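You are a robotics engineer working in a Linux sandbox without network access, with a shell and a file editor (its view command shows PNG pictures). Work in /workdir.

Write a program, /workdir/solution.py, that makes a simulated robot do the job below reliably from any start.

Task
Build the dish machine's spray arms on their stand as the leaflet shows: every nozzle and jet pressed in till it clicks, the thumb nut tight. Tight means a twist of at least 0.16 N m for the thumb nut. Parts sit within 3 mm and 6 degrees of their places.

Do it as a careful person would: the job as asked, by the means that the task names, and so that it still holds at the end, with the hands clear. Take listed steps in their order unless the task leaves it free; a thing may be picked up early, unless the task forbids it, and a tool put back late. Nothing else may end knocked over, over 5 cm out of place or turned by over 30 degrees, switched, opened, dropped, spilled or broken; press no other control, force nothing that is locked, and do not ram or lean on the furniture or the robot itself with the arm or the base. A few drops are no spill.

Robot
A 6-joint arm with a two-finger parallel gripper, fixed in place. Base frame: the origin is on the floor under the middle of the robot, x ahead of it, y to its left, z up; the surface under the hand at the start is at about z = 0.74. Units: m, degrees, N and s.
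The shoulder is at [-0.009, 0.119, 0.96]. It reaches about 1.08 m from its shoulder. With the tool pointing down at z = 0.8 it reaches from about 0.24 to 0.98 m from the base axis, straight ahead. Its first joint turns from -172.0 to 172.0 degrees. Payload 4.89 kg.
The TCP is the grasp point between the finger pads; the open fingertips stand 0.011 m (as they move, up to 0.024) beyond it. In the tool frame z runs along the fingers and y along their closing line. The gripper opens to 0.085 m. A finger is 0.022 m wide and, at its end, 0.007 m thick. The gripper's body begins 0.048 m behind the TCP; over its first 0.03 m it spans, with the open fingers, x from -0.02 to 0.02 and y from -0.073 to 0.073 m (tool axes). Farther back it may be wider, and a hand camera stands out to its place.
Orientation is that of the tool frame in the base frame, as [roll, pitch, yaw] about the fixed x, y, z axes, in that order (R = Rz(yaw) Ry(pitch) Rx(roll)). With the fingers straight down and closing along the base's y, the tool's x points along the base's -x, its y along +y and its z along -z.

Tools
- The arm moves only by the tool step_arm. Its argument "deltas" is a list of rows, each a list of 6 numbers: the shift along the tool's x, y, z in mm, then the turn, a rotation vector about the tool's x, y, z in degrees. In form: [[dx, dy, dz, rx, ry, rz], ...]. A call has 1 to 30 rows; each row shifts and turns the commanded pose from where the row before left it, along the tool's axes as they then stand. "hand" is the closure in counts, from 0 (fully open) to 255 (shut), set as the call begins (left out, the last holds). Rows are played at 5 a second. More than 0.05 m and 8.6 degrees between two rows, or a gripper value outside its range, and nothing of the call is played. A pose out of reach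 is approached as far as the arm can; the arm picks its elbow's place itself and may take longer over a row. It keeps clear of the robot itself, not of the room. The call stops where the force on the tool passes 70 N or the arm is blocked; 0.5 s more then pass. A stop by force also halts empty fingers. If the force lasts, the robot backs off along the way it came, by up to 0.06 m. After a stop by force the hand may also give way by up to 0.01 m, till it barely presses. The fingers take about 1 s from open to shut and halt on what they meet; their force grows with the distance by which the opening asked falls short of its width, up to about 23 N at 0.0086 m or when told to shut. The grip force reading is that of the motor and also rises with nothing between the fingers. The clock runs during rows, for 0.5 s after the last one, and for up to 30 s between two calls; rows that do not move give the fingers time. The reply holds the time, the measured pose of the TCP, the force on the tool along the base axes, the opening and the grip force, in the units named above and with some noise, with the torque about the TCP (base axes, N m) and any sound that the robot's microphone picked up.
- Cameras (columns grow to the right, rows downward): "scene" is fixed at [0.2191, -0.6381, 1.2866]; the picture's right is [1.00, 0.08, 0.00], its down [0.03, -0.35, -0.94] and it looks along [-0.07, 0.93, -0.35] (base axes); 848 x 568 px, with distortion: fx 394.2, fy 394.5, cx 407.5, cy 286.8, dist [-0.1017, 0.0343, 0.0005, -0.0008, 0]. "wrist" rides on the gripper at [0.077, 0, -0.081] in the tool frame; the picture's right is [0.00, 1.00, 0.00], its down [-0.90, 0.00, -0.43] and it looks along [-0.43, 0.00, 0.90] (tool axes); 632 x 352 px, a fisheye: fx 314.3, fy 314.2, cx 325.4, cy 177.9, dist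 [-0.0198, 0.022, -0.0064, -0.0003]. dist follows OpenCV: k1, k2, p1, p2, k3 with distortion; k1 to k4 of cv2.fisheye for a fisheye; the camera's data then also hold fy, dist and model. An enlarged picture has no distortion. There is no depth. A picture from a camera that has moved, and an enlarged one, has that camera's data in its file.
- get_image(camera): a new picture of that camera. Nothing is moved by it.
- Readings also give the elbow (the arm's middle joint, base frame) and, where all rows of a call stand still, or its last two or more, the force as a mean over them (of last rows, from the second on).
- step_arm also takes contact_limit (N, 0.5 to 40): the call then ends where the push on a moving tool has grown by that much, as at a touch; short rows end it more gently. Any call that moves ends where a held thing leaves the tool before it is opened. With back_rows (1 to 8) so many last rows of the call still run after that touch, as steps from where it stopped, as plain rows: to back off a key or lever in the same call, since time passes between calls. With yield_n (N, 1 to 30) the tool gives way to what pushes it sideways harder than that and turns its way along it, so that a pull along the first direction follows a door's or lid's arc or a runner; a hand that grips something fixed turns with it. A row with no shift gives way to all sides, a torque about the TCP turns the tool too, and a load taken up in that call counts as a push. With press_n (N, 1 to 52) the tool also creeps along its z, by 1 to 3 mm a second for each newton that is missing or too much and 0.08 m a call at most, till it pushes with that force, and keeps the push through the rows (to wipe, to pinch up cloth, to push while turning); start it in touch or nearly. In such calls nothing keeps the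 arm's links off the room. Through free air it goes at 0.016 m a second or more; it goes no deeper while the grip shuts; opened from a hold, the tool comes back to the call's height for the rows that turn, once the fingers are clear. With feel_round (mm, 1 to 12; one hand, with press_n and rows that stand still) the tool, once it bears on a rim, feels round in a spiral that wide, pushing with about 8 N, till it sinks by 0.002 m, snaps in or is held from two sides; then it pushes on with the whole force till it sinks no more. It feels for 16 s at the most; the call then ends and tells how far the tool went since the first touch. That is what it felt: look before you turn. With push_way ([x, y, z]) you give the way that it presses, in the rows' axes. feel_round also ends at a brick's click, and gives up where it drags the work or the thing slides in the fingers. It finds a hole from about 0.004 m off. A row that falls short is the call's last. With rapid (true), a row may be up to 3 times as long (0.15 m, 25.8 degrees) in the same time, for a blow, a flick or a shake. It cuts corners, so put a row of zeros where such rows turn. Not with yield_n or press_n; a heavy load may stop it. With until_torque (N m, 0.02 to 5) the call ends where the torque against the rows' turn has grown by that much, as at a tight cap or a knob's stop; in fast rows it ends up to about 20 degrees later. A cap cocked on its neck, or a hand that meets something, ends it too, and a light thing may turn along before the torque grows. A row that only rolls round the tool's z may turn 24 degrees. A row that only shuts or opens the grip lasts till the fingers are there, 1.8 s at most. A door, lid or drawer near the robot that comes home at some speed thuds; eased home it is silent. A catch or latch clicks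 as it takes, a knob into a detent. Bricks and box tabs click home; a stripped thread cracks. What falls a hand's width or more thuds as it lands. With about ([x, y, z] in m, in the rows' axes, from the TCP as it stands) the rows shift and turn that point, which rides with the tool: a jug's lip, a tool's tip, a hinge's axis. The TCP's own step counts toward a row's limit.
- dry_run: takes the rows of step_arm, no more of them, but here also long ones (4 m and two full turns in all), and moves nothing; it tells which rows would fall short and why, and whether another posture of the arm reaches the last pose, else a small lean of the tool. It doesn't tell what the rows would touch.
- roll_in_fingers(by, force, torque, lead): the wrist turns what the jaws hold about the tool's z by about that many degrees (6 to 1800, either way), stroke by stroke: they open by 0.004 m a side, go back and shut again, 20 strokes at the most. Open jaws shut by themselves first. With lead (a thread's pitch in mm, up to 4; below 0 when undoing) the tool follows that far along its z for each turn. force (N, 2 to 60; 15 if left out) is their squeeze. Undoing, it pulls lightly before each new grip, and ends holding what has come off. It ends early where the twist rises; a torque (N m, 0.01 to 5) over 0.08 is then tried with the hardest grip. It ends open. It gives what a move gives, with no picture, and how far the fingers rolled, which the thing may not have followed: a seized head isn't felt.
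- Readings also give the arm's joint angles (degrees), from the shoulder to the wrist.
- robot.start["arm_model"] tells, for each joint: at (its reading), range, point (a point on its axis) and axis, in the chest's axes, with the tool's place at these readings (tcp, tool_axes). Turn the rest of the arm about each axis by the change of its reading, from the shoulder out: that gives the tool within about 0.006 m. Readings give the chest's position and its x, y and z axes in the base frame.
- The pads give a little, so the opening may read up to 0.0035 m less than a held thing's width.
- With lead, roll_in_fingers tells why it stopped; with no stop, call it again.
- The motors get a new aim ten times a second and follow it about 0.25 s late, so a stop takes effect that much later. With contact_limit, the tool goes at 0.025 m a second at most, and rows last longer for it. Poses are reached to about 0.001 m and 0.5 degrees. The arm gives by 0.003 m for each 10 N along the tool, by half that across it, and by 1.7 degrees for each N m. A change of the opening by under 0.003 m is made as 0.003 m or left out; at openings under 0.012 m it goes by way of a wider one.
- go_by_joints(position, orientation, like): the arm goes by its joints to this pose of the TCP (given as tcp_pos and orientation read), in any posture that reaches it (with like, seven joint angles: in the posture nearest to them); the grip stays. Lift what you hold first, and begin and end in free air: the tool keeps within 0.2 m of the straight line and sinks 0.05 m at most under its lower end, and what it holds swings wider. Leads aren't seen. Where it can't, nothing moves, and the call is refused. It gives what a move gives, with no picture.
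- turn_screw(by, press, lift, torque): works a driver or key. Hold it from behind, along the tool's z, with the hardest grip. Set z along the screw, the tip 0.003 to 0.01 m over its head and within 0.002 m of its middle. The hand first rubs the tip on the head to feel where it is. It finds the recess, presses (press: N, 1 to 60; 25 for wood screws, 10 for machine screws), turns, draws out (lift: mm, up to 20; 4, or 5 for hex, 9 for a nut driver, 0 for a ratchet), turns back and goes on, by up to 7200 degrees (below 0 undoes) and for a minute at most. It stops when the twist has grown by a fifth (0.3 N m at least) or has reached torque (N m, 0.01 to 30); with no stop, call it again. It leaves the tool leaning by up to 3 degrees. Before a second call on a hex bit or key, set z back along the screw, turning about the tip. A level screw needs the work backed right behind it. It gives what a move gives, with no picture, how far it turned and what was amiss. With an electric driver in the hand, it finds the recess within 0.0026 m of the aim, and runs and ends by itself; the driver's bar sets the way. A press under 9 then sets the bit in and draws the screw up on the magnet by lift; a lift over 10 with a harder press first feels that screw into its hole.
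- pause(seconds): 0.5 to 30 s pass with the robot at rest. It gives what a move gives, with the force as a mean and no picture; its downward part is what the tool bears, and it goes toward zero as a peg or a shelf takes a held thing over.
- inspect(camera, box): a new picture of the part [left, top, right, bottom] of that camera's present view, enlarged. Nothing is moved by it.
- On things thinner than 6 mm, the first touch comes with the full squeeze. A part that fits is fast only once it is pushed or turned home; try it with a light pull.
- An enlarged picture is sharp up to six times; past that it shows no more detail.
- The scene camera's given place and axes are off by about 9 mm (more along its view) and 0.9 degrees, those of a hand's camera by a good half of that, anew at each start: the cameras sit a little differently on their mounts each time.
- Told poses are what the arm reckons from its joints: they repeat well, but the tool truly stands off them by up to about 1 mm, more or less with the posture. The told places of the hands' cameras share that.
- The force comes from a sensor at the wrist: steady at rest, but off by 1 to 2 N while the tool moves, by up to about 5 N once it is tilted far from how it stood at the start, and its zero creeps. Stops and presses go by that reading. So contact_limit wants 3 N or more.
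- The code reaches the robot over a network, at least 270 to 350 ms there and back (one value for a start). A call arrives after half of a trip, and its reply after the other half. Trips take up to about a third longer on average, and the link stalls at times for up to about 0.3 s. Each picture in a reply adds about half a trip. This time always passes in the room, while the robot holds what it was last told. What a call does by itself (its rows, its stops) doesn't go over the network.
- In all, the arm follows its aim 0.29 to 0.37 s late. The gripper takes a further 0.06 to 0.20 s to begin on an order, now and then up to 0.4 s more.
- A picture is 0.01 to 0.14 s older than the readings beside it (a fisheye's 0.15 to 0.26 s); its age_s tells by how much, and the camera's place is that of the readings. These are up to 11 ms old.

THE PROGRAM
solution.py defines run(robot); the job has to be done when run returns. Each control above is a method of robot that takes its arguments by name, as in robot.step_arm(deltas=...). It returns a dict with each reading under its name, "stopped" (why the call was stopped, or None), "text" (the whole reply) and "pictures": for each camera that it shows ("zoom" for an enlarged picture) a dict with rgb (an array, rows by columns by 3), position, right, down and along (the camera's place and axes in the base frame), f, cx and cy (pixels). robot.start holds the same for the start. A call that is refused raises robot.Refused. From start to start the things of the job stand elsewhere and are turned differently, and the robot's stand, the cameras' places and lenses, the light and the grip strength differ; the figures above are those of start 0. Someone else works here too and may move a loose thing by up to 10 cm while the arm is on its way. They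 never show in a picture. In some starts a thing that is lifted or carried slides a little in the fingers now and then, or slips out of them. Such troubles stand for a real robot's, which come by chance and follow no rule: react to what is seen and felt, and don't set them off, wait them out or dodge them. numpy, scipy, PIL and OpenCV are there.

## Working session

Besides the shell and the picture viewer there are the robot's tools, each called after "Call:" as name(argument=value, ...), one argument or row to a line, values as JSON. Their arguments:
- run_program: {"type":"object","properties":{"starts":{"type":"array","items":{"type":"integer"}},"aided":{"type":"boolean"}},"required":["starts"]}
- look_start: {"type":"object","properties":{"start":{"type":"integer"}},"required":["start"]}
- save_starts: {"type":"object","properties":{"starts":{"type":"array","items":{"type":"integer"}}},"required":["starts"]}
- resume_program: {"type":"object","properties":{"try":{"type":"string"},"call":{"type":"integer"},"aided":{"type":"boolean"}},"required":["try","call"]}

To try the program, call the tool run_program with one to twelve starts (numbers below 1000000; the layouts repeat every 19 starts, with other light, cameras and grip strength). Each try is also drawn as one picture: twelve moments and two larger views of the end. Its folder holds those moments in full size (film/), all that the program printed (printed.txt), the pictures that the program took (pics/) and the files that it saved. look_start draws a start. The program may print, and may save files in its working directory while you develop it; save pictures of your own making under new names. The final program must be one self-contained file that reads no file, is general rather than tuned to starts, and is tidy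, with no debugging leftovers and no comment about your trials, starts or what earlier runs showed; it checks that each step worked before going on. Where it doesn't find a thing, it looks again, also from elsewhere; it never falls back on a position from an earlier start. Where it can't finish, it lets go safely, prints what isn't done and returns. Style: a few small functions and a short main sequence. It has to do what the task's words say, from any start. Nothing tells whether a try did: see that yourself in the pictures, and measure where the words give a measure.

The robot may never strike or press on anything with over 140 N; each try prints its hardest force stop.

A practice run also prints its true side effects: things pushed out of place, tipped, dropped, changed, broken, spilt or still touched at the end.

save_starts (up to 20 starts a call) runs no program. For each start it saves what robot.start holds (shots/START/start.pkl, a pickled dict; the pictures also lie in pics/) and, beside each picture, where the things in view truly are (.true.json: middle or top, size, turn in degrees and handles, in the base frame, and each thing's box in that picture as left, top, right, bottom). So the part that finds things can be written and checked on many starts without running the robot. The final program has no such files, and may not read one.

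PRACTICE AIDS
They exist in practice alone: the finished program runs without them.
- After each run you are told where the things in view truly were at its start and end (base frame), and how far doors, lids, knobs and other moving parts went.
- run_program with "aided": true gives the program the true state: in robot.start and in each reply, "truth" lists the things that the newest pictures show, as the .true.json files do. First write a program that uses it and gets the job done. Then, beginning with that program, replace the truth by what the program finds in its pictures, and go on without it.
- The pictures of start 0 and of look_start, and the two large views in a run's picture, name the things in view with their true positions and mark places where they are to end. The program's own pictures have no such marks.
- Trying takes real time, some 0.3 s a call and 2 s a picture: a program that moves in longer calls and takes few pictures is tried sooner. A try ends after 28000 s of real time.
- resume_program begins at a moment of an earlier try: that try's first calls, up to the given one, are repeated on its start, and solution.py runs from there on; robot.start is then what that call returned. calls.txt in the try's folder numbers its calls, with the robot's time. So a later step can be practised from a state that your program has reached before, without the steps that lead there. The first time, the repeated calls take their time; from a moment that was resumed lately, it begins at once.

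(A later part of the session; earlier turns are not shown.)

```bash
cd /workdir && cat dev/src/00_head.py dev/src/10_shapes.py dev/src/20_vision.py
```

```text
"""Builds the dish machine's spray arms on their stand.

The hand camera maps the bench and is calibrated on the stand. Each part is measured by fitting
its known shape to the edges in a picture, gripped from a direction that is clear, measured again
in the hand, seated and checked. Lengths are in mm, angles in degrees and poses are 4 x 4 matrices.
"""
import re
from collections import deque
from contextlib import suppress
from dataclasses import dataclass, field, replace
from functools import cached_property, lru_cache
from itertools import islice, product

import cv2
import numpy as np
from scipy.linalg import block_diag
from scipy.spatial.transform import Rotation

X, Y, Z = np.eye(3)
BENCH_LEVEL = 740.0


class Trouble(Exception):
    """A step did not work out."""


# ---------------------------------------------------------------- geometry

def unit(v):
    return v / np.maximum(np.linalg.norm(v, axis=-1, keepdims=True), 1e-9)


def dot(a, b):
    return np.sum(a * b, axis=-1)


def turn(axis, degrees):
    """The rotation about an axis; either may be an array of many."""
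    return Rotation.from_rotvec(np.asarray(degrees, float)[..., None] * axis, degrees=True).as_matrix()


def angle_between(a, b):
    return np.degrees(np.arccos(np.clip(dot(unit(a), unit(b)), -1, 1)))


def swing(a, b):
    """The shortest rotation that takes direction a to direction b."""
    axis = np.cross(a, b)
    if np.linalg.norm(axis) < 1e-6:
        axis = np.cross(a, X if abs(a[0]) < 0.9 else Y)
    return turn(unit(axis), angle_between(a, b))


def pose(place=(0, 0, 0), rotation=np.eye(3)):
    place, rotation = np.asarray(place, float), np.asarray(rotation, float)
    T = np.zeros(np.broadcast_shapes(place.shape[:-1], rotation.shape[:-2]) + (4, 4))
    T[..., :3, :3], T[..., :3, 3], T[..., 3, 3] = rotation, place, 1
    return T


def flat_pose(place, heading):
    return pose(place, turn(Z, heading))


def aimed(place, heading, lean):
    """A tool pose whose fingers lean from straight down toward a heading, with the camera behind them."""
    return pose(place, turn(Z, heading) @ turn(Y, -np.asarray(lean, float)) @ np.diag([-1.0, 1, -1]))


def between(first, last, share):
    """The pose that share of the way from the first to the last."""
    way = Rotation.from_matrix(first[:3, :3].T @ last[:3, :3]).as_rotvec()
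    return pose((1 - share) * first[:3, 3] + share * last[:3, 3],
                first[:3, :3] @ Rotation.from_rotvec(share * way).as_matrix())


def heading_of(v):
    return np.degrees(np.arctan2(v[..., 1], v[..., 0]))


def shifted(T, by):
    return pose(T[..., :3, 3] + by, T[..., :3, :3])


def apply(T, points):
    """The points (one, or rows of them) carried by a pose, or by each of many poses."""
    points = np.asarray(points)
    place = T[..., :3, 3] if points.ndim == 1 else T[..., None, :3, 3]
    return points @ np.swapaxes(T[..., :3, :3], -1, -2) + place


def inverse(T):
    return np.linalg.inv(T)


def grid(*values):
    """One column for each list of values, with a row for every combination."""
    return [column.ravel() for column in np.meshgrid(*values, indexing="ij")]


def disc(radius):
    size = 2 * int(round(radius)) + 1
    return cv2.getStructuringElement(cv2.MORPH_ELLIPSE, (size, size))


def fill(image, corners, value):
    """Paints the convex hull of the corners."""
    corners = np.round(np.clip(corners, -2e4, 2e4) * 16).astype(np.int32)
    cv2.fillConvexPoly(image, cv2.convexHull(corners), value, cv2.LINE_8, 4)


# ---------------------------------------------------------------- the kit and the gripper

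def box(xs, ys, zs):
    return np.array(list(product(xs, ys, zs)), float)


def ring(radius, z, x=0.0, y=0.0, count=40):
    angles = np.linspace(0, 2 * np.pi, count, endpoint=False)
    return np.stack([x + radius * np.cos(angles), y + radius * np.sin(angles), np.full(count, z)], 1)


def turned(*profile, x=0.0, y=0.0):
    """A convex body of revolution through the given (radius, height) pairs."""
    return np.vstack([ring(radius, z, x, y) for radius, z in profile])


def rounded(half_x, half_y, radius, z):
    corner = ring(radius, z, count=24) @ turn(Z, 7.5).T
    return corner + np.sign(corner) * [half_x - radius, half_y - radius, 0]


@dataclass(eq=False)
class Kind:
    """What all things of one sort share. The origin is under the middle and z is up."""
    name: str
    solids: list                                # convex pieces, each given by its corners
    marks: list = field(default_factory=list)   # closed lines that show as edges
    tint: str = None                            # the picture layer in which the outline shows
    width: float = 0.0                          # across the faces to grip
    band: tuple = (0.0, 0.0)                    # the heights between which those faces run
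    faces: int = 0                              # how many ways it can be gripped; 0 if round
    count: int = 1
    seat: float = 0.0                           # the height of its origin on the finished stand
    holes: tuple = ()                           # where an arm takes its plugs
    plate: list = None                          # flat pieces that make up its figure from above

    @property
    def height(self):
        return max(solid[:, 2].max() for solid in self.solids)

    @property
    def middle(self):
        return Z * np.mean(self.band)

    @property
    def glossy(self):
        """The same shape, to be fitted to edges of any colour: near steel its sides lose their tint."""
        return replace(self, tint=self.tint and "log")


def plug_kind(name, tint, count, seat, stem, head):
    """A nozzle or jet from the (radius, top) of its stem and of its head, on which a cone sits."""
    radius, top = head[0], head[1] + 5
    solids = [turned((stem[0] - 1.2, 0), (stem[0], 1.2), stem), turned((radius, stem[1]), head, (0.55 * radius, top))]
    marks = [ring(0.3 * radius, top), ring(0.55 * radius, top)]
    return Kind(name, solids, marks, tint, 2 * radius, (stem[1], head[1]), 0, count, seat)


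def ring_kind(name, tint, radius, height, seat):
    body = turned((radius - 0.6, 0), (radius, 0.6), (radius, height - 0.6), (radius - 0.6, height))
    return Kind(name, [body], [ring(8.4, height), ring(radius - 0.3, height)], tint, 2 * radius, (0, height), seat=seat)


def arm_kind(name, size, holes, hole_radius, seat):
    length, width, height = size
    top, holes = rounded(length / 2, width / 2, 5, height), holes + tuple(-x for x in holes)
    marks = [top, ring(8.6, height)] + [ring(hole_radius, height, x) for x in holes]
    return Kind(name, [np.vstack([top, top * [1, 1, 0]])], marks, None, width, (0, height), 2, 1, seat, holes,
                [top])


def nut_kind():
    side = ring(1, 18, count=64)
    side[:, :2] *= 16.55 - 0.45 * np.cos(np.radians(8 * heading_of(side)))[:, None]
    marks = [side * [0.98, 0.98, 1], ring(5.55, 18)]
    return Kind("thumb nut", [np.vstack([side, side * [1, 1, 0]])], marks, None, 32.2, (0, 18), 8, seat=111)


def stand_kind():
    solids = [box((-172, 172), (-22, 22), (0.9, 6)), box((-16, 16), (-127.5, 127.5), (0.9, 6)),
              turned((40, 0.9), (40, 7), (39, 8)), turned((18.1, 8), (18.1, 20))]
    for s in (1, -1):
        solids += [box((s * 154, s * 166), (-19.5, 19.5), (6, 30)), box((-13.5, 13.5), (s * 112, s * 124), (6, 86))]
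        for t in (1, -1):
            solids += [box((s * 154, s * 166), (t * 19.5, t * 25.7), (6, 42.3)),
                       box((t * 13.5, t * 19.7), (s * 112, s * 124), (6, 98.5))]
    screws = [ring(4, 7.3, x, y) for x, y in ((110, 0), (-110, 0), (0, 75), (0, -75))]
    return Kind("stand", solids, [ring(18.1, 20)] + screws, "dark", plate=solids[:3])


def board_kind():
    top = rounded(142, 81, 12, 8)
    sockets = [(x, y, 10.2) for x in (67, 117) for y in (-49, 0, 49)]
    sockets += [(17, y, 8.7) for y in (-49, 0, 49)] + [(-37, -50, 8.7)]
    pegs = [(-38, -2, 6.5), (-42, 45, 6.5), (-106, -37, 4.5), (-107, 42, 6.5)]
    solids = [np.vstack([top, top * [1, 1, 0]])]
    solids += [turned((r, 8), (r, 17), x=x, y=y) for x, y, r in sockets]
    solids += [turned((r, 8), (r, 12), x=x, y=y) for x, y, r in pegs]
    return Kind("nozzle board", solids, [ring(r - 3.5, 17, x, y) for x, y, r in sockets], "white", plate=[top])


def leaflet_kind():
    """The origin is in the middle of its foot, and it leans back along x."""
    strips = [box((x, x + 10), (-210, 210), (0,)) for x in range(0, 150, 10)]
    sheet = np.array([[0, -210, 2], [0, 210, 2], [148, 210, 258], [148, -210, 258]], float)
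    solids = [np.vstack([strip, strip + np.outer(strip[:, 0] * 1.73 + 3, Z)]) for strip in strips]
    return Kind("leaflet", solids, [sheet], plate=[box((0, 40), (-210, 210), (0,))])


STAND, BOARD, LEAFLET, NUT = stand_kind(), board_kind(), leaflet_kind(), nut_kind()
SPINDLE = Kind("spindle", [turned((8, 20), (8, 107)), turned((5, 107), (5, 126))])
BEARING = ring_kind("thrust bearing", "orange", 17, 10, seat=20)
WASH_ARM = arm_kind("wash arm", (340, 36, 22), (50, 95, 140), 6.3, seat=30)
NOZZLE = plug_kind("wash nozzle", "blue", 6, 42, stem=(5.9, 10), head=(10, 22))
SLEEVE = ring_kind("spacer sleeve", "dark", 13, 34, seat=52)
RINSE_ARM = arm_kind("rinse arm", (256, 24, 16), (54, 96), 4.9, seat=86)
JET = plug_kind("rinse jet", "red", 4, 93, stem=(4.3, 9), head=(8, 20))
WASHER = ring_kind("top washer", "green", 15, 9, seat=102)
ORDER = (BEARING, WASH_ARM, NOZZLE, SLEEVE, RINSE_ARM, JET, WASHER, NUT)
ARMS = (WASH_ARM, RINSE_ARM)
PLUGS = {NOZZLE: WASH_ARM, JET: RINSE_ARM}
SMALL = tuple(kind for kind in ORDER if kind not in ARMS)
DRAB = (SLEEVE, NUT)    # shadows and sockets can pass for these at a glance


@dataclass(eq=False)
class Thing:
    kind: Kind
    pose: np.ndarray
    seated: bool = False
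    view: object = None                         # the picture it was last measured in
    quality: float = 0.0                        # how well its shape matched there
    tries: int = 0                              # how often the hand has gone for it

    @property
    def axis(self):
        return self.pose[:3, 2]

    @property
    def lies(self):
        return abs(self.axis[2]) < 0.7

    @property
    def middle(self):
        return apply(self.pose, self.kind.middle)

    @property
    def centre(self):
        return apply(self.pose, Z * self.kind.height / 2)

    @property
    def solids(self):
        return [apply(self.pose, solid) for solid in self.kind.solids]

    @property
    def top(self):
        return max(solid[:, 2].max() for solid in self.solids)

    @property
    def is_sure(self):
        """Whether it is known from more than a glimpse from afar."""
        return self.view is None or self.kind in ARMS or self.view.scale(self.middle) > 2.2


FULL_OPENING = 85.0
PAD_HALF = 11.0


def fingertip(opening):
    """How far the fingertips stand beyond the TCP; the linkage swings them out as it shuts."""
    return np.sqrt(57.5 ** 2 - (opening / 2 - 5.5) ** 2) - 34.3


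def finger_boxes(opening, shut):
    """The space that the fingers sweep from one opening to a smaller one."""
    inner, outer, tip = shut / 2, opening / 2, fingertip(shut)
    return [b for s in (1, -1) for b in (
        box((-PAD_HALF, PAD_HALF), (s * inner, s * (outer + 7)), (tip - 38, tip)),
        box((-8, 8), (s * (outer + 7), s * (outer + 13)), (tip - 38, tip - 8)),
        box((-19.5, 19.5), (s * inner, s * (outer + 33)), (-48, tip - 38)))]


BODY_BOXES = [box((-20, 20), (-73, 73), (-100, -48)), box((-36, 36), (-36, 36), (-190, -100)),
              box((40, 98), (-13, 13), (-115, -84)), box((-57, -35), (-21, 21), (-118, -78))]


def skin(solids, spacing):
    """Points over the faces of the solids' bounding boxes."""
    points = []
    for solid in solids:
        low, high = solid.min(0), solid.max(0)
        cloud = np.stack(grid(*[np.linspace(a, b, int(np.ceil((b - a) / spacing)) + 1)
                                for a, b in zip(low, high)]), 1)
        points.append(cloud[((cloud == low) | (cloud == high)).any(1)])
    return np.vstack(points).astype(np.float32)


# ---------------------------------------------------------------- pictures and shape fitting

WOOD_COLOUR = np.array([185.0, 160.0, 112.0])


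class Camera:
    """The hand camera: where it is said to sit on the tool, and the error of that."""

    def __init__(self, start, tool):
        self.lens = start["pictures"]["wrist"]
        self.on_tool = inverse(tool) @ self.told_pose(self.lens)
        self.error, self.gain = np.eye(4), np.ones(3)

    def balance(self, views):
        """Sets the colour gains so that the bench, the yellowest large thing in view, gets a set colour."""
        colours = np.vstack([cv2.blur(view.rgb, (7, 7)).reshape(-1, 3) for view in views]) + 4.0
        colours = colours[colours[:, 1] > 60]
        yellow = np.log(colours[:, 1] / colours[:, 2])
        self.gain = WOOD_COLOUR / np.median(colours[yellow > np.percentile(yellow, 96) - 0.1], 0)
        tint_layer.cache_clear()

    @staticmethod
    def told_pose(picture):
        axes = np.stack([picture["right"], picture["down"], picture["along"]], 1)
        return pose(np.array(picture["position"]) * 1000, Rotation.from_matrix(axes).as_matrix())

    def box_around(self, tool, target, half_width):
        """The part of the fisheye picture that shows the target and that much on each side."""
        ray = apply(inverse(tool @ self.on_tool), target)
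        rows, columns = self.lens["rgb"].shape[:2]
        u, v = unit(ray[:2]) * np.radians(angle_between(ray, Z)) * self.lens["f"] + [self.lens["cx"], self.lens["cy"]]
        half = min(np.arctan2(half_width, np.linalg.norm(ray)) * self.lens["f"], columns / 2 - 1)
        u, v = np.clip(u, half, columns - half), np.clip(v, 12, rows - 12)
        return [int(u - half), int(v - 12), int(u + half), int(v + 12)]


class View:
    """An enlarged, and so undistorted, picture from the hand camera."""

    def __init__(self, picture, camera, opening):
        self.camera, self.told, self.opening = camera, camera.told_pose(picture), opening
        self.rgb, self.f = picture["rgb"], picture["f"]
        self.centre = np.array([picture["cx"], picture["cy"]])
        self.tool = self.told @ inverse(camera.on_tool)
        self.size = np.array(self.rgb.shape[1::-1])

    @property
    def pose(self):
        return self.told @ self.camera.error

    @property
    def from_base(self):
        return inverse(self.pose)

    def project(self, points):
        local = apply(self.from_base, points)
        return self.centre + self.f * local[..., :2] / np.maximum(local[..., 2:], 5)

    def on_level(self, pixels, z):
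        """Where the rays through these pixels meet the height z."""
        flat = (np.asarray(pixels, float) - self.centre) / self.f
        rays = np.concatenate([flat, np.ones_like(flat[..., :1])], -1) @ self.pose[:3, :3].T
        return self.pose[:3, 3] + rays * (z - self.pose[2, 3]) / np.minimum(rays[..., 2:], -1e-3)

    def scale(self, point):
        """Pixels for each mm at that point."""
        return self.f / max(apply(self.from_base, point)[2], 5)

    def mask(self, solids, grow=0.0):
        image = np.zeros(self.rgb.shape[:2], np.uint8)
        for solid in solids:
            if (apply(self.from_base, solid)[:, 2] > 5).any():
                fill(image, self.project(solid), 1)
        return (cv2.dilate(image, disc(grow)) if grow >= 1 else image) > 0

    @cached_property
    def hand(self):
        """Where the gripper hides the bench."""
        half, tip = self.opening / 2, fingertip(self.opening)
        links = [np.vstack([box((-20, 20), (s * half, s * (half + 35)), (tip - 36,)),
                            box((-20, 20), (s * 6, s * 73), (-55,))]) for s in (1, -1)]
        solids = finger_boxes(self.opening, self.opening) + links + [box((-20, 20), (-73, 73), (-55, -46))]
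        return self.mask([apply(self.tool, solid) for solid in solids], min(self.f * 0.02, 25))

    def cover(self, things, z):
        """Where the gripper or one of the things hides what lies at the height z."""
        solids = [np.c_[solid[:, :2], np.maximum(solid[:, 2], z)]
                  for thing in things for solid in thing.solids if solid[:, 2].max() > z]
        return self.hand | self.mask(solids, 1 + self.f / 400)

    def shows(self, pixels, hidden=None, border=2):
        inside = ((pixels > border) & (pixels < self.size - 1 - border)).all(-1)
        if hidden is None:
            return inside
        u, v = np.moveaxis(np.clip(pixels, 0, self.size - 1).astype(int), -1, 0)
        return inside & ~hidden[v, u]

    def layer(self, tint):
        return tint_layer(self, tint)

    def stain(self, tint):
        """Which pixels have that tint."""
        red, green, blue = cv2.split(self.layer("log"))
        return {"blue": lambda: blue - red > 0.25,
                "red": lambda: red - green > np.maximum(0.36, 1.5 * (green - blue)),
                "green": lambda: np.minimum(green - red, green - blue) > 0.12,
                "orange": lambda: (red - green > 0.265 + 0.2 * (5 - red)) & (green - blue > red - green) & (red > 4.6),
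                "dark": lambda: (np.maximum(red, blue) < 4.75) | ((np.abs(red - blue) < 0.12) & (red < 5.1))}[tint]()


@lru_cache(maxsize=24)
def tint_layer(view, tint):
    """The picture as a layer that is high on things of one tint; "log" keeps all three colours."""
    rgb = cv2.GaussianBlur((view.rgb * view.camera.gain).astype(np.float32), (0, 0), 0.9)
    red, green, blue = cv2.split(rgb)
    return {"log": lambda: np.log(rgb + 12), "blue": lambda: (blue - red) / 120, "red": lambda: (red - green) / 100,
            "green": lambda: (green - red) / 90, "orange": lambda: (red - blue - 0.4 * green) / 100,
            "dark": lambda: -np.sqrt(red + green) / 5, "white": lambda: blue / 100,
            "wood": lambda: np.clip((np.log((green + 4) / (blue + 4)) - 0.21) / 0.04, -1, 1)}[tint]()


def trace(view, T, corners, spacing):
    """Points along a closed line of a thing's corners, with their pixels and the normals there."""
    loop = np.vstack([corners, corners[:1]])
    pixels = view.project(apply(T, loop))
    steps = np.diff(pixels, axis=0)
    run = np.r_[0, np.cumsum(np.linalg.norm(steps, axis=1) + 1e-6)]
    at = np.linspace(0, run[-1], max(int(run[-1] / spacing), 12), endpoint=False)
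    points = np.stack([np.interp(at, run, column) for column in loop.T], 1)
    normals = unit(steps[np.searchsorted(run, at, "right") - 1] @ [[0, -1], [1, 0]])
    return points, view.project(apply(T, points)), normals


def outline(view, kind, T, spacing):
    """Points on the silhouette of a thing, with their pixels and outward normals."""
    hulls, parts = [], []
    for solid in kind.solids:
        pixels = view.project(apply(T, solid))
        order = cv2.convexHull(pixels.astype(np.float32), returnPoints=False)[:, 0]
        normals = unit((np.roll(pixels[order], -1, 0) - pixels[order]) @ [[0, -1], [1, 0]])
        hulls.append((normals, dot(normals, pixels[order])))
        parts.append(trace(view, T, solid[order], spacing))
    points, pixels, normals = (np.vstack(column) for column in zip(*parts))
    outside = np.all([((pixels + 0.4 * normals) @ n.T - c).max(1) > 0 for n, c in hulls], 0)
    return points[outside], pixels[outside], normals[outside]


def edge_offsets(layer, pixels, normals, span):
    """How far along each normal the nearest strong edge lies, and how strong it is."""
    step = max(1.0, span / 10)
    ticks = np.arange(-np.ceil(span / step) - 2, np.ceil(span / step) + 3) * step
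    line = pixels[:, None] + ticks[:, None] * normals[:, None]
    sides = [line + side * (normals @ [[0, 1], [-1, 0]])[:, None] for side in (-2, 0, 2)]
    values = np.mean([cv2.remap(layer, side.astype(np.float32), None, cv2.INTER_LINEAR,
                                borderMode=cv2.BORDER_REPLICATE) for side in sides], 0)
    fall = values[:, :-2] - values[:, 2:]
    strength = np.linalg.norm(fall, axis=2) if fall.ndim == 3 else fall
    before, here, after = strength[:, :-2], strength[:, 1:-1], strength[:, 2:]
    peaks = here * (here >= before) * (here >= after) * np.exp(-0.7 * (ticks[2:-2] / span) ** 2)
    best = np.arange(len(pixels)), peaks.argmax(1)
    bend = np.maximum(2 * here[best] - before[best] - after[best], 1e-6)
    return ticks[2:-2][best[1]] + step * np.clip((after[best] - before[best]) / bend / 2, -1, 1), peaks[best]


def match_edges(view, kind, T, reach, hidden):
    """Pairs points of the shape with edges within reach: points, edge pixels, normals and weights."""
    scale = view.scale(T[:3, 3])
    span, spacing = max(reach * scale, 2.5), max(scale * 0.8, 4.0)
    lines = [(outline(view, kind, T, spacing), kind.tint)] if kind.tint else []
    if kind.marks and dot(T[:3, 2], unit(view.pose[:3, 3] - T[:3, 3])) > 0.3:
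        traced = [trace(view, T, mark, spacing / 2) for mark in kind.marks]
        lines.append(([np.vstack(column) for column in zip(*traced)], "log"))
    found = [np.zeros((0, 8))]
    for (points, pixels, normals), tint in lines:
        seen = view.shows(pixels, hidden)
        if seen.any():
            offsets, strength = edge_offsets(view.layer(tint), pixels[seen], normals[seen], span)
            edges = pixels[seen] + offsets[:, None] * normals[seen]
            found.append(np.c_[points[seen], edges, normals[seen], np.clip(strength / 0.1 - 0.3, 0, 1)])
    found = np.vstack(found)
    return found[:, :3], found[:, 3:5], found[:, 5:7], found[:, 7]


def misfit(view, T, centre, swell, match):
    """The points' distances from their edges in pixels, and how these change with the thing, camera and swell."""
    points, edges, normals, _ = match
    world, axes = apply(T, points), view.pose[:3, :3]
    local = apply(view.from_base, world)
    scale = view.f / local[:, 2]
    slope = np.c_[normals, -dot(normals, local[:, :2]) / local[:, 2]] * scale[:, None]
    pull = slope @ axes.T
    jacobian = np.c_[pull, np.cross(world - centre, pull), -slope, -np.cross(local, slope), scale]
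    return dot(view.project(world) - edges, normals) + swell * scale, jacobian


def fit(views, kind, T, doubt, reaches, hidden=None, up=Z, calibrate=False):
    """Fits a shape to pictures, from the pose T on. Returns the pose and the share of its edges found.

    doubt is how far T may be off: across and along the direction up, in tilt from it and in heading about it.
    The last unknown is the swell, by which blur and reflections move all edges outward.
    """
    hidden = hidden or [None] * len(views)
    side, height, tilt, heading = doubt
    mount = [12, 12, 12, 0.02, 0.02, 0.02] if calibrate else [1e-6] * 6
    axes = block_diag(swing(Z, up), swing(Z, up), np.eye(7))
    prior = axes * np.r_[side, side, height, np.radians([tilt, tilt, heading]), mount, 0.2] ** -2.0 @ axes.T
    moved, camera = np.zeros(13), views[0].camera
    for reach in reaches:
        matches = [match_edges(view, kind, T, reach, mask) for view, mask in zip(views, hidden)]
        for narrowing in (0.5, 0.25, 0.15):
            centre, normal, gradient = apply(T, kind.middle), prior.copy(), prior @ moved
            for view, match in zip(views, matches):
                error, jacobian = misfit(view, T, centre, moved[12], match)
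                width = max(reach * view.scale(centre) * narrowing, 0.6)
                weight = match[3] / (width ** 2 + error ** 2) * min(1.0, 60 / max(len(error), 1))
                normal += jacobian.T * weight @ jacobian
                gradient += jacobian.T @ (weight * error)
            step = -np.linalg.solve(normal, gradient)
            moved += step
            T = pose(centre + step[:3], Rotation.from_rotvec(step[3:6]).as_matrix()) @ shifted(T, -centre)
            if calibrate:
                camera.error = camera.error @ pose(step[6:9], Rotation.from_rotvec(step[9:12]).as_matrix())
    errors = [np.abs(misfit(view, T, centre, moved[12], match)[0]) / max(0.4 * view.scale(centre), 1.2)
              for view, match in zip(views, matches)]
    hits = np.concatenate([match[3] * (error < 1) for match, error in zip(matches, errors)])
    return T, (hits.mean() if len(hits) > 15 else 0.0)
```

```bash
cd /workdir && cat dev/src/30_detect.py dev/src/35_bench.py dev/src/40_arm.py
```

```text
# ---------------------------------------------------------------- finding things

class Patch:
    """A square of the bench's plane in cells; x runs along the columns and y along the rows."""

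    def __init__(self, centre, half, cell):
        self.corner, self.cell, self.count = np.asarray(centre)[:2] - half, cell, int(2 * half / cell) + 1

    def blank(self):
        return np.zeros((self.count, self.count), np.float32)

    def cells(self, points):
        return (points[..., :2] - self.corner) / self.cell

    def points(self, cells, z):
        flat = self.corner + np.asarray(cells) * self.cell
        return np.concatenate([flat, np.full_like(flat[..., :1], z)], -1)

    def everywhere(self, z):
        return self.points(np.indices((self.count, self.count))[::-1].transpose(1, 2, 0), z)

    def read(self, image, points):
        columns, rows = np.moveaxis(np.clip(self.cells(points) + 0.5, 0, self.count - 1).astype(np.int32), -1, 0)
        return image[rows, columns]

    def mask(self, solids):
        image = self.blank()
        for solid in solids:
            fill(image, self.cells(solid), 1)
        return image

    def wood(self, views, things, z):
        """The plane at height z as the views show it: 1 for wood, -1 for anything else, 0 if unseen."""
        points = self.everywhere(z)
        total, weights = self.blank(), self.blank()
        for view in views:
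            pixels = view.project(points).astype(np.float32)
            rays = points - view.pose[:3, 3]
            seen = view.shows(pixels, view.cover(things, z - 25))
            weight = seen * (view.f * rays[..., 2] / dot(rays, rays)) ** 4
            total += weight * cv2.remap(view.layer("wood"), pixels, None, cv2.INTER_LINEAR)
            weights += weight
        return total / (weights + 1e-4)


def figure_matches(wood, patch, kind, headings):
    """For each heading, where the kind's figure best stands out from the wood: (score, cell, heading)."""
    reach = max(np.linalg.norm(piece[:, :2], axis=1).max() for piece in kind.plate)
    stencil = Patch((0, 0), patch.cell * np.ceil((reach + 25) / patch.cell), patch.cell)
    for heading in headings:
        inside = stencil.mask([piece @ turn(Z, heading).T for piece in kind.plate])
        around = cv2.dilate(inside, disc(18 / patch.cell)) - cv2.dilate(inside, disc(5 / patch.cell))
        if kind is LEAFLET:
            around *= 1 - stencil.mask([box((0, 80), (-250, 250), (0,)) @ turn(Z, heading).T])
        scores = [cv2.filter2D(wood, -1, part / abs(part.sum()), borderType=cv2.BORDER_CONSTANT)
                  for part in (around, -inside)]
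        _, score, _, cell = cv2.minMaxLoc(np.minimum(*scores) + 0.5 * np.maximum(*scores))
        yield score / 1.5, cell, heading


def find_large(views, kind, known, patch, level, headings=range(0, 180, 3)):
    """Looks for the stand, the board, the leaflet or an arm; returns None if it does not show."""
    top = level + max(piece[:, 2].max() for piece in kind.plate)
    score, cell, heading = max(figure_matches(patch.wood(views, known, top), patch, kind, headings))
    if score < 0.45:
        return None
    place = patch.points(cell, level)
    views = [view for view in views if view.shows(view.project(place), border=-300)]
    hidden = [view.cover(known, top) for view in views]
    fits = [fit(views, kind, flat_pose(place, heading + flip), (8, 0.05, 0.02, 4), (8, 6, 4, 2.5), hidden)
            for flip in ((0, 180) if kind is BOARD else (0,))]
    T, support = max(fits, key=lambda result: result[1])
    return Thing(kind, T) if support > (0.6 if kind in ARMS else 0.3) else None


def resting_poses(kind):
    """The ways in which a small part can rest, as poses with the bench at z = 0 under its middle."""
    rotations, heights = [np.eye(3)], [kind.middle[2]]
    if kind in PLUGS:
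        rotations, heights = rotations + [turn(X, 180)], heights + [kind.height - kind.middle[2]]
    if kind in PLUGS or kind is SLEEVE:
        lying = list(turn(Z, np.arange(0, 360 if kind in PLUGS else 180, 15)) @ turn(Y, 90))
        rotations, heights = rotations + lying, heights + [kind.width / 2] * len(lying)
    return pose(np.outer(heights, Z), np.array(rotations)) @ pose(-kind.middle)


def blobs(view, kind, taken):
    """Where the picture has the kind's colour, with holes filled. For the nut, where it is not wood."""
    stain = (view.stain(kind.tint) if kind.tint else view.layer("wood") < 0) & ~taken
    contours = cv2.findContours(stain.astype(np.uint8), cv2.RETR_EXTERNAL, cv2.CHAIN_APPROX_SIMPLE)[0]
    return cv2.drawContours(np.zeros(stain.shape, np.uint8), contours, -1, 1, -1) > 0


def figure(view, kind, T):
    """The pixels on which a thing's colour is to be expected. The nut's sides mirror what is around it."""
    return view.mask([apply(T, solid) for solid in (kind.solids if kind.tint else kind.marks)])


def likeness(view, kind, T, stain, hidden):
    """The share of a thing's figure that has its colour, and the share of the figure that is in view."""
    pixels = view.project(apply(T, np.vstack(kind.solids))).astype(np.float32)
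    shown = figure(view, kind, T) & ~hidden
    whole = cv2.contourArea(cv2.convexHull(pixels))
    return np.count_nonzero(shown & stain) / (np.count_nonzero(shown) + 1), np.count_nonzero(shown) / (whole + 1)


def thick_spots(view, kind, stain, level):
    """The middles of the blobs that are thick enough to be such a part, thickest first."""
    depth = cv2.distanceTransform(stain.astype(np.uint8), cv2.DIST_L2, 5)
    for _ in range(30):
        _, radius, _, pixel = cv2.minMaxLoc(depth)
        if radius < 2:
            return
        expected = kind.width / 2 * view.scale(view.on_level(pixel, level))
        cv2.circle(depth, pixel, int(max(radius, expected) * 1.3), 0, -1)
        if 0.5 * expected < radius < 1.6 * expected:
            yield pixel


def dark_holes(view, stain, level):
    """Dark spots of the size of the nut's hole, darkest first."""
    size = 5 * view.scale(view.on_level(view.size / 2, level))
    shade = view.layer("log")[..., 1]
    depth = (cv2.GaussianBlur(shade, (0, 0), 1.6 * size) - cv2.GaussianBlur(shade, (0, 0), 0.5 * size))
    depth *= cv2.blur(stain.astype(np.float32), (int(4 * size),) * 2) > 0.6
    for _ in range(8):
        _, contrast, _, pixel = cv2.minMaxLoc(depth)
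        if contrast < 0.12:
            return
        cv2.circle(depth, pixel, int(2.5 * size), 0, -1)
        yield pixel


def blob_middle(stain, pixel, radius):
    """The middle of the stain around a pixel."""
    spots = np.argwhere(stain)[:, ::-1]
    for _ in range(3):
        near = spots[np.linalg.norm(spots - pixel, axis=1) < radius]
        pixel = near.mean(0) if len(near) else pixel
    return pixel


def best_match(view, kind, guesses, stain, hidden):
    """Fits a few unlike guesses that cover the most of the colour; returns the best quality and its pose."""
    def gain(T):
        shown = figure(view, kind, T) & ~hidden
        return (2 * np.count_nonzero(shown & stain) - np.count_nonzero(shown)) / view.scale(T[:3, 3]) ** 2

    def unlike(a, b):
        return angle_between(a[:3, 2], b[:3, 2]) > 25 or abs(a[2, 3] - b[2, 3]) > 5

    chosen, results = [], []
    for guess in sorted(guesses, key=gain, reverse=True):
        if len(chosen) < 4 and all(unlike(guess, other) for other in chosen):
            chosen.append(guess)
            T, support = fit([view], kind, guess, (4, 0.5, 1 if kind is NUT else 8, 15), (4, 2, 1.2), [hidden])
            results.append((support * likeness(view, kind, T, stain, hidden)[0], T))
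    return max(results, key=lambda result: result[0])


# ---------------------------------------------------------------- what is known of the bench

GOOD_MATCH = 0.45


class Relief:
    """The height of the highest thing over each cell of a patch."""

    def __init__(self, patch, things, ground):
        self.patch, self.heights, self.grown = patch, patch.blank() + ground, {}
        solids = [solid for thing in things for solid in thing.solids]
        for solid in sorted(solids, key=lambda solid: solid[:, 2].max()):
            fill(self.heights, patch.cells(solid), solid[:, 2].max())

    def near(self, points, margin):
        """The greatest height within the margin of each point."""
        if margin not in self.grown:
            self.grown[margin] = cv2.dilate(self.heights, disc(margin / self.patch.cell))
        return self.patch.read(self.grown[margin], points)

    def gap(self, points, margin):
        """How far the lowest of each row of points is above what lies within the margin."""
        return (points[..., 2] - self.near(points, margin)).min(-1)


class Bench:
    """The things on the bench and the lie of the bench itself."""

    def __init__(self, stand):
        self.stand, self.level = stand.pose, stand.pose[2, 3]
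        self.things = [stand, Thing(SPINDLE, stand.pose)]
        self.patch = Patch(stand.pose[:3, 3], 1000, 4)
        self.back = self.stand[:3, 1] * np.sign(self.stand[:3, 1] @ self.stand[:3, 3])
        self.top, self.bare = self.patch.blank() + 1, self.patch.blank()
        self.ground = self.patch.blank() + self.level
        self.last_seen, self.phantoms = {}, []

    def of(self, *kinds):
        return [thing for thing in self.things if thing.kind in kinds]

    def loose(self, *kinds):
        return [thing for thing in self.of(*kinds) if not thing.seated]

    def lacking(self, kind):
        """How many parts of that kind the stand still lacks."""
        return kind.count - sum(thing.seated for thing in self.of(kind))

    def others(self, thing):
        return [other for other in self.things if other is not thing]

    def nearest(self, kind, place, reach):
        """The loose thing of that kind that is nearest to a place, if there is one within reach."""
        distances = {thing: np.linalg.norm(thing.middle - place) for thing in self.loose(kind)}
        return min((thing for thing in distances if distances[thing] < reach), key=distances.get, default=None)

    def forget(self, thing):
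        self.things.remove(thing)
        self.last_seen[thing.kind] = thing.middle

    def add_seated(self, thing):
        """Notes a finished part, in place of anything loose that it has been taken for."""
        mistaken = self.nearest(thing.kind, thing.middle, 15)
        self.things = self.others(mistaken) + [thing]

    def chart(self, views):
        """Maps the bench top and the large loose things on it."""
        self.things = [thing for thing in self.things if thing not in self.loose(BOARD, *ARMS)]
        for kind in (LEAFLET, BOARD, *ARMS):
            if not self.of(kind):
                headings = heading_of(self.back) + np.arange(-45, 46, 3) if kind is LEAFLET else range(0, 180, 3)
                found = find_large(views, kind, self.things, self.patch, self.level, headings)
                self.things += [found] if found else []
        wood = self.patch.wood(views, self.things, self.level)
        self.top = self.best_rectangle(np.clip(wood - 0.6, -0.4, 0.4) * (wood != 0))
        self.bare = self.top * (cv2.blur(wood, (3, 3)) > 0.1)
        self.fence(wood)

    def best_rectangle(self, scores):
        """The cells of the rectangle around the stand, and square to it, that has the highest sum."""
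        steps = (apply(inverse(self.stand), self.patch.everywhere(0))[..., :2] / self.patch.cell + 400).astype(int)
        inside = np.abs(steps - 400) < 50
        for axis in (0, 1, 0, 1):
            run = np.cumsum(np.bincount(steps[..., axis].ravel(), (scores * inside[..., 1 - axis]).ravel()))
            inside[..., axis] = (steps[..., axis] > run[:400].argmin()) & (steps[..., axis] <= 400 + run[400:].argmax())
        return inside.all(-1).astype(np.float32)

    def fence(self, wood):
        """Raises the ground over strange things, beside the bench and behind the leaflet, where the wall is."""
        behind = self.patch.everywhere(0) @ self.back
        front = behind[self.top > 0].min()
        wall = max([(solid @ self.back).max() for thing in self.of(LEAFLET) for solid in thing.solids], default=1000)
        strange = cv2.morphologyEx((wood < 0) * self.top, cv2.MORPH_OPEN, disc(6)) > 0
        strange &= behind > self.stand[:3, 3] @ self.back
        beside = (self.top == 0) & (behind > front + 60)
        self.ground = self.level + np.select([behind > wall + 20, beside, strange], [700, 80, 60]).astype(np.float32)

    def relief(self, things, around=None):
        """A coarse relief of the whole bench, or a fine one around a point."""
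        if around is None:
            return Relief(self.patch, things, self.ground)
        return Relief(Patch(around, 140, 0.75), things, self.level)

    def guesses(self, view, kind, stain, pixel):
        """The poses in which a part could rest and show around that pixel, by the height of what it would rest on."""
        if kind.tint:
            pixel = blob_middle(stain, pixel, 0.85 * kind.width * view.scale(view.on_level(pixel, self.level + 10)))
        flat = self.of(STAND, BOARD, *ARMS)
        relief = self.relief(flat, view.on_level(pixel, self.level + 40))
        floors = {solid[:, 2].max() for thing in flat for solid in thing.solids[:len(thing.kind.plate)]}
        found, on_bench = {}, []
        for floor, T in product(floors | {self.level}, resting_poses(kind)):
            seen = apply(T, kind.middle) if kind.tint else apply(T, Z * kind.height)
            place = view.on_level(pixel, floor + seen[2]) - seen
            if floor == self.level:
                on_bench.append(shifted(T, place))
            if abs(relief.near(place, 0) - floor) < 0.5:
                found.setdefault(floor, []).append(shifted(T, place))
        return found or {self.level: on_bench}

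    def match(self, view, kind, stain, pixel, others, taken=False):
        """The part that best explains the stain around a pixel; its quality is 0 if too little of it is in view."""
        found = []
        for floor, guesses in self.guesses(view, kind, stain, pixel).items():
            hidden = view.cover(others, max(floor + 9, self.level + 18)) | taken
            quality, T = best_match(view, kind, guesses, stain, hidden)
            found.append(Thing(kind, T, view=view, quality=quality * (likeness(view, kind, T, stain, hidden)[1] > 0.45)))
        return max(found, key=lambda thing: thing.quality)

    def update(self, view):
        """Brings the small loose parts in line with what the view shows."""
        for thing in self.loose(*SMALL):
            self.confirm(view, thing)
        for kind in SMALL:
            if kind not in DRAB or not any(thing.is_sure for thing in self.of(kind)):
                self.discover(view, kind)

    def confirm(self, view, thing):
        """Measures a part anew if this view is about as sharp as any before, and forgets it if it is gone."""
        kind, sharpness = thing.kind, min(thing.view.scale(thing.middle), 2.5) if thing.view else 0
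        if view.scale(thing.middle) < 0.8 * sharpness or not view.shows(view.project(thing.middle)):
            return
        hidden = view.cover(self.others(thing), max(thing.middle[2], self.level + 9))
        stain = blobs(view, kind, hidden)
        coloured, shown = likeness(view, kind, thing.pose, stain, hidden)
        if shown < 0.5:
            return
        pixel = view.project(apply(thing.pose, kind.middle if kind.tint else Z * kind.height))
        fresh = self.match(view, kind, stain, pixel, self.others(thing))
        quality, T = max(best_match(view, kind, [thing.pose], stain, hidden), (fresh.quality, fresh.pose),
                         key=lambda result: result[0])
        if quality > GOOD_MATCH:
            thing.pose, thing.view, thing.quality = T, view, quality
        elif coloured < 0.25 or thing.quality < 0.65:
            self.forget(thing)

    def discover(self, view, kind):
        """Adds the parts of one kind that the view shows and that are not known."""
        alike = self.of(STAND, SPINDLE, *ORDER) if kind in DRAB else self.of(kind)
        taken = view.hand | view.mask([solid for thing in alike + self.of(LEAFLET) for solid in thing.solids],
                                      2 * view.scale(view.on_level(view.size / 2, self.level)))
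        stain = blobs(view, kind, taken)
        spots = thick_spots(view, kind, stain, self.level) if kind.tint else dark_holes(view, stain, self.level)
        for pixel in spots:
            place = view.on_level(pixel, self.level + 10)
            if not self.patch.read(self.top, place) or self.patch.read(self.ground, place) > self.level + 100:
                continue
            found = self.match(view, kind, stain, pixel, self.things, taken & (kind is SLEEVE))
            known = self.of(kind) + [thing for thing in self.phantoms if thing.kind is kind and found.quality < 0.75]
            if found.quality > GOOD_MATCH and all(np.linalg.norm(found.middle - thing.middle) > 0.8 * kind.width
                                                  for thing in known):
                self.things.append(found)


# ---------------------------------------------------------------- the arm

class Kinematics:
    """Joint angles for tool poses, in the elbow-up posture that the arm starts in."""

    def __init__(self, start):
        model = start["arm_model"]
        points, axes, tcp = np.array(model["point"]) * 1000, np.array(model["axis"]), np.array(model["tcp"]) * 1000
        self.base = points[0] + np.array(start["chest position"]) * 1000
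        self.offset = (points[5] - points[0]) @ axes[1]
        self.upper = np.linalg.norm(np.cross(points[3] - points[1], axes[1]))
        self.fore = np.linalg.norm(np.cross(points[4] - points[3], axes[1]))
        self.wrist, self.hand = (points[5] - tcp) @ axes[5], (tcp - points[5]) @ axes[6]
        self.ranges = np.delete(np.array(model["range"], float), 2, 0)
        self.ranges[0], self.ranges[2, 0], self.ranges[4] = (-104, 118), 14, (25, 155)

    def solve(self, T):
        """The joint angles (NaN out of reach) and points along the wrist and the forearm."""
        z = T[..., :3, 2]
        head = T[..., :3, 3] - self.hand * z - self.base
        with np.errstate(invalid="ignore"):
            yaw = np.radians(heading_of(head)) - np.arcsin(self.offset / np.linalg.norm(head[..., :2], axis=-1))
            ahead = np.stack([np.cos(yaw), np.sin(yaw), 0 * yaw], -1)
            left = np.cross(Z, ahead)
            link = unit(np.cross(z, left))
            knuckle = head - self.wrist * link
            out, up = dot(knuckle, ahead), knuckle[..., 2]
            elbow = np.arccos((out ** 2 + up ** 2 - self.upper ** 2 - self.fore ** 2) / (2 * self.upper * self.fore))
        shoulder = np.arctan2(out, up) - np.arctan2(self.fore * np.sin(elbow), self.upper + self.fore * np.cos(elbow))
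        pitch = shoulder + elbow + np.arctan2(link[..., 2], dot(link, ahead))
        roll = np.arctan2(dot(np.cross(T[..., :3, 0], link), z), -dot(link, T[..., :3, 0]))
        joints = np.degrees(np.stack([yaw, shoulder, elbow, pitch, np.arccos(dot(z, left)), roll], -1))
        bend = self.upper * (np.sin(shoulder)[..., None] * ahead + np.cos(shoulder)[..., None] * Z)
        inner = knuckle - self.offset * left
        links = [head + 60 * z, head, knuckle, knuckle - 65 * left, inner, 0.75 * inner + 0.25 * bend,
                 0.5 * (inner + bend)]
        return joints, np.nan_to_num(np.stack(links, -2)) + self.base

    def slack(self, joints):
        """The degrees left to the nearest end of a joint's range; negative out of reach."""
        room = np.minimum(joints - self.ranges[:, 0], self.ranges[:, 1] - joints).min(-1)
        return np.nan_to_num(room, nan=-1.0)

    @staticmethod
    def rotation(joints):
        yaw, shoulder, elbow, pitch, side, roll = np.moveaxis(joints, -1, 0)
        return (turn(Z, yaw) @ turn(Y, shoulder + elbow - pitch) @ turn(X, 90 - side)
                @ np.diag([-1.0, 1, -1]) @ turn(Z, roll))


class Arm:
    """Moves the tool to poses and keeps the newest readings."""

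    def __init__(self, robot):
        self.robot, self.reading, self.heard = robot, robot.start, []
        self.kinematics = Kinematics(robot.start)
        self.camera = Camera(robot.start, self.pose)
        self.aim = self.pose

    @property
    def pose(self):
        rotation = Rotation.from_euler("xyz", self.reading["orientation"], degrees=True).as_matrix()
        return pose(np.array(self.reading["tcp_pos"]) * 1000, rotation)

    @property
    def joints(self):
        return np.delete(self.reading["joint angles"], 2)

    @property
    def opening(self):
        return float(np.clip(self.reading["gripper_width"] * 1000, 0, FULL_OPENING))

    def call(self, control, **arguments):
        """Runs one control of the robot; returns why it stopped early, if it did."""
        try:
            self.reading = getattr(self.robot, control)(**arguments)
        except self.robot.Refused as refusal:
            raise Trouble(f"{control} was refused: {refusal}") from refusal
        self.heard += re.findall(r"heard: (.*)", self.reading["text"])
        self.aim = self.pose
        return self.reading["stopped"]

    def follow(self, poses, opening=None, **options):
        """Plays one row for each pose; returns why it stopped early, if it did."""
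        poses = np.array([self.aim, *poses])
        steps = inverse(poses[:-1]) @ poses[1:]
        rows = np.c_[steps[:, :3, 3], Rotation.from_matrix(steps[:, :3, :3]).as_rotvec(degrees=True)].tolist()
        if opening is not None:
            options["hand"] = int(round(255 * max(1 - opening / FULL_OPENING, 0)))
        for first in range(0, len(rows), 30):
            stopped = self.call("step_arm", deltas=rows[first:first + 30], **options)
            if stopped:
                return stopped
        self.aim = poses[-1]
        return None

    def line(self, start, goal, stride=40.0):
        """Poses from start to goal: the TCP goes straight and the joints turn the tool evenly."""
        first, last = self.kinematics.solve(np.array([start, goal]))[0]
        if np.isnan([first, last]).any():
            raise Trouble("a pose is out of reach")
        way = goal[:3, 3] - start[:3, 3]
        rotations = self.kinematics.rotation(np.linspace(first, last, 13))
        fastest = Rotation.from_matrix(np.swapaxes(rotations[:-1], 1, 2) @ rotations[1:]).magnitude().max()
        count = int(max(np.linalg.norm(way), np.degrees(fastest) * 12 * 5) / stride) + 1
        share = np.arange(1, count + 1)[:, None] / count
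        return list(pose(start[:3, 3] + share * way, self.kinematics.rotation(first + share * (last - first))))

    def land(self, poses, opening=None):
        """Follows poses through free air and ends with a short row, as that is tracked most closely."""
        start, goal = self.aim, poses[-1]
        stopped = self.follow([*poses[:-1], shifted(goal, 3 * Z), goal, goal], opening)
        if stopped or np.linalg.norm(self.pose[:3, 3] - goal[:3, 3]) > 8:
            reached = np.argmin([np.linalg.norm(T - self.pose) for T in poses])
            self.aim = self.pose
            if not stopped:
                self.follow(self.line(self.aim, [start, *poses][max(reached - 1, 0)]))
            raise Trouble(f"the arm did not get there ({stopped or 'it fell short'})")
        self.aim = between(goal, self.pose, 0.5)

    def move(self, goal, opening=None):
        self.land(self.line(self.aim, goal), opening)

    def descend(self, goal, limit=6):
        """Lowers the tool to the goal by feel; returns by how many mm it ends above it."""
        count = int(np.linalg.norm(goal[:3, 3] - self.aim[:3, 3]) / 4) + 1
        self.follow([between(self.aim, goal, (i + 1) / count) for i in range(count)], contact_limit=limit)
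        return self.pose[2, 3] - goal[2, 3]

    def push(self, force, poses=None, **options):
        """Pushes straight down, standing still or through the poses."""
        down = self.aim[:3, :3].T @ -Z
        self.follow(poses or [self.aim] * 6, press_n=force, push_way=down.tolist(), **options)

    def lift(self, height, opening=None):
        """Goes straight up from wherever the arm was last sent, which after a push is below where it is."""
        count = int(height / 20) + 1
        self.follow([shifted(self.aim, height * min((i + 1) / count, 1) * Z) for i in range(count + 1)], opening)
        self.aim = self.pose

    def set_opening(self, opening):
        self.follow([self.aim] * (2 + int(abs(opening - self.opening) / 17)), opening)

    def picture(self, target, half_width):
        frame = self.camera.box_around(self.pose, target, half_width)
        return View(self.robot.inspect(camera="wrist", box=frame)["pictures"]["zoom"], self.camera, self.opening)
```

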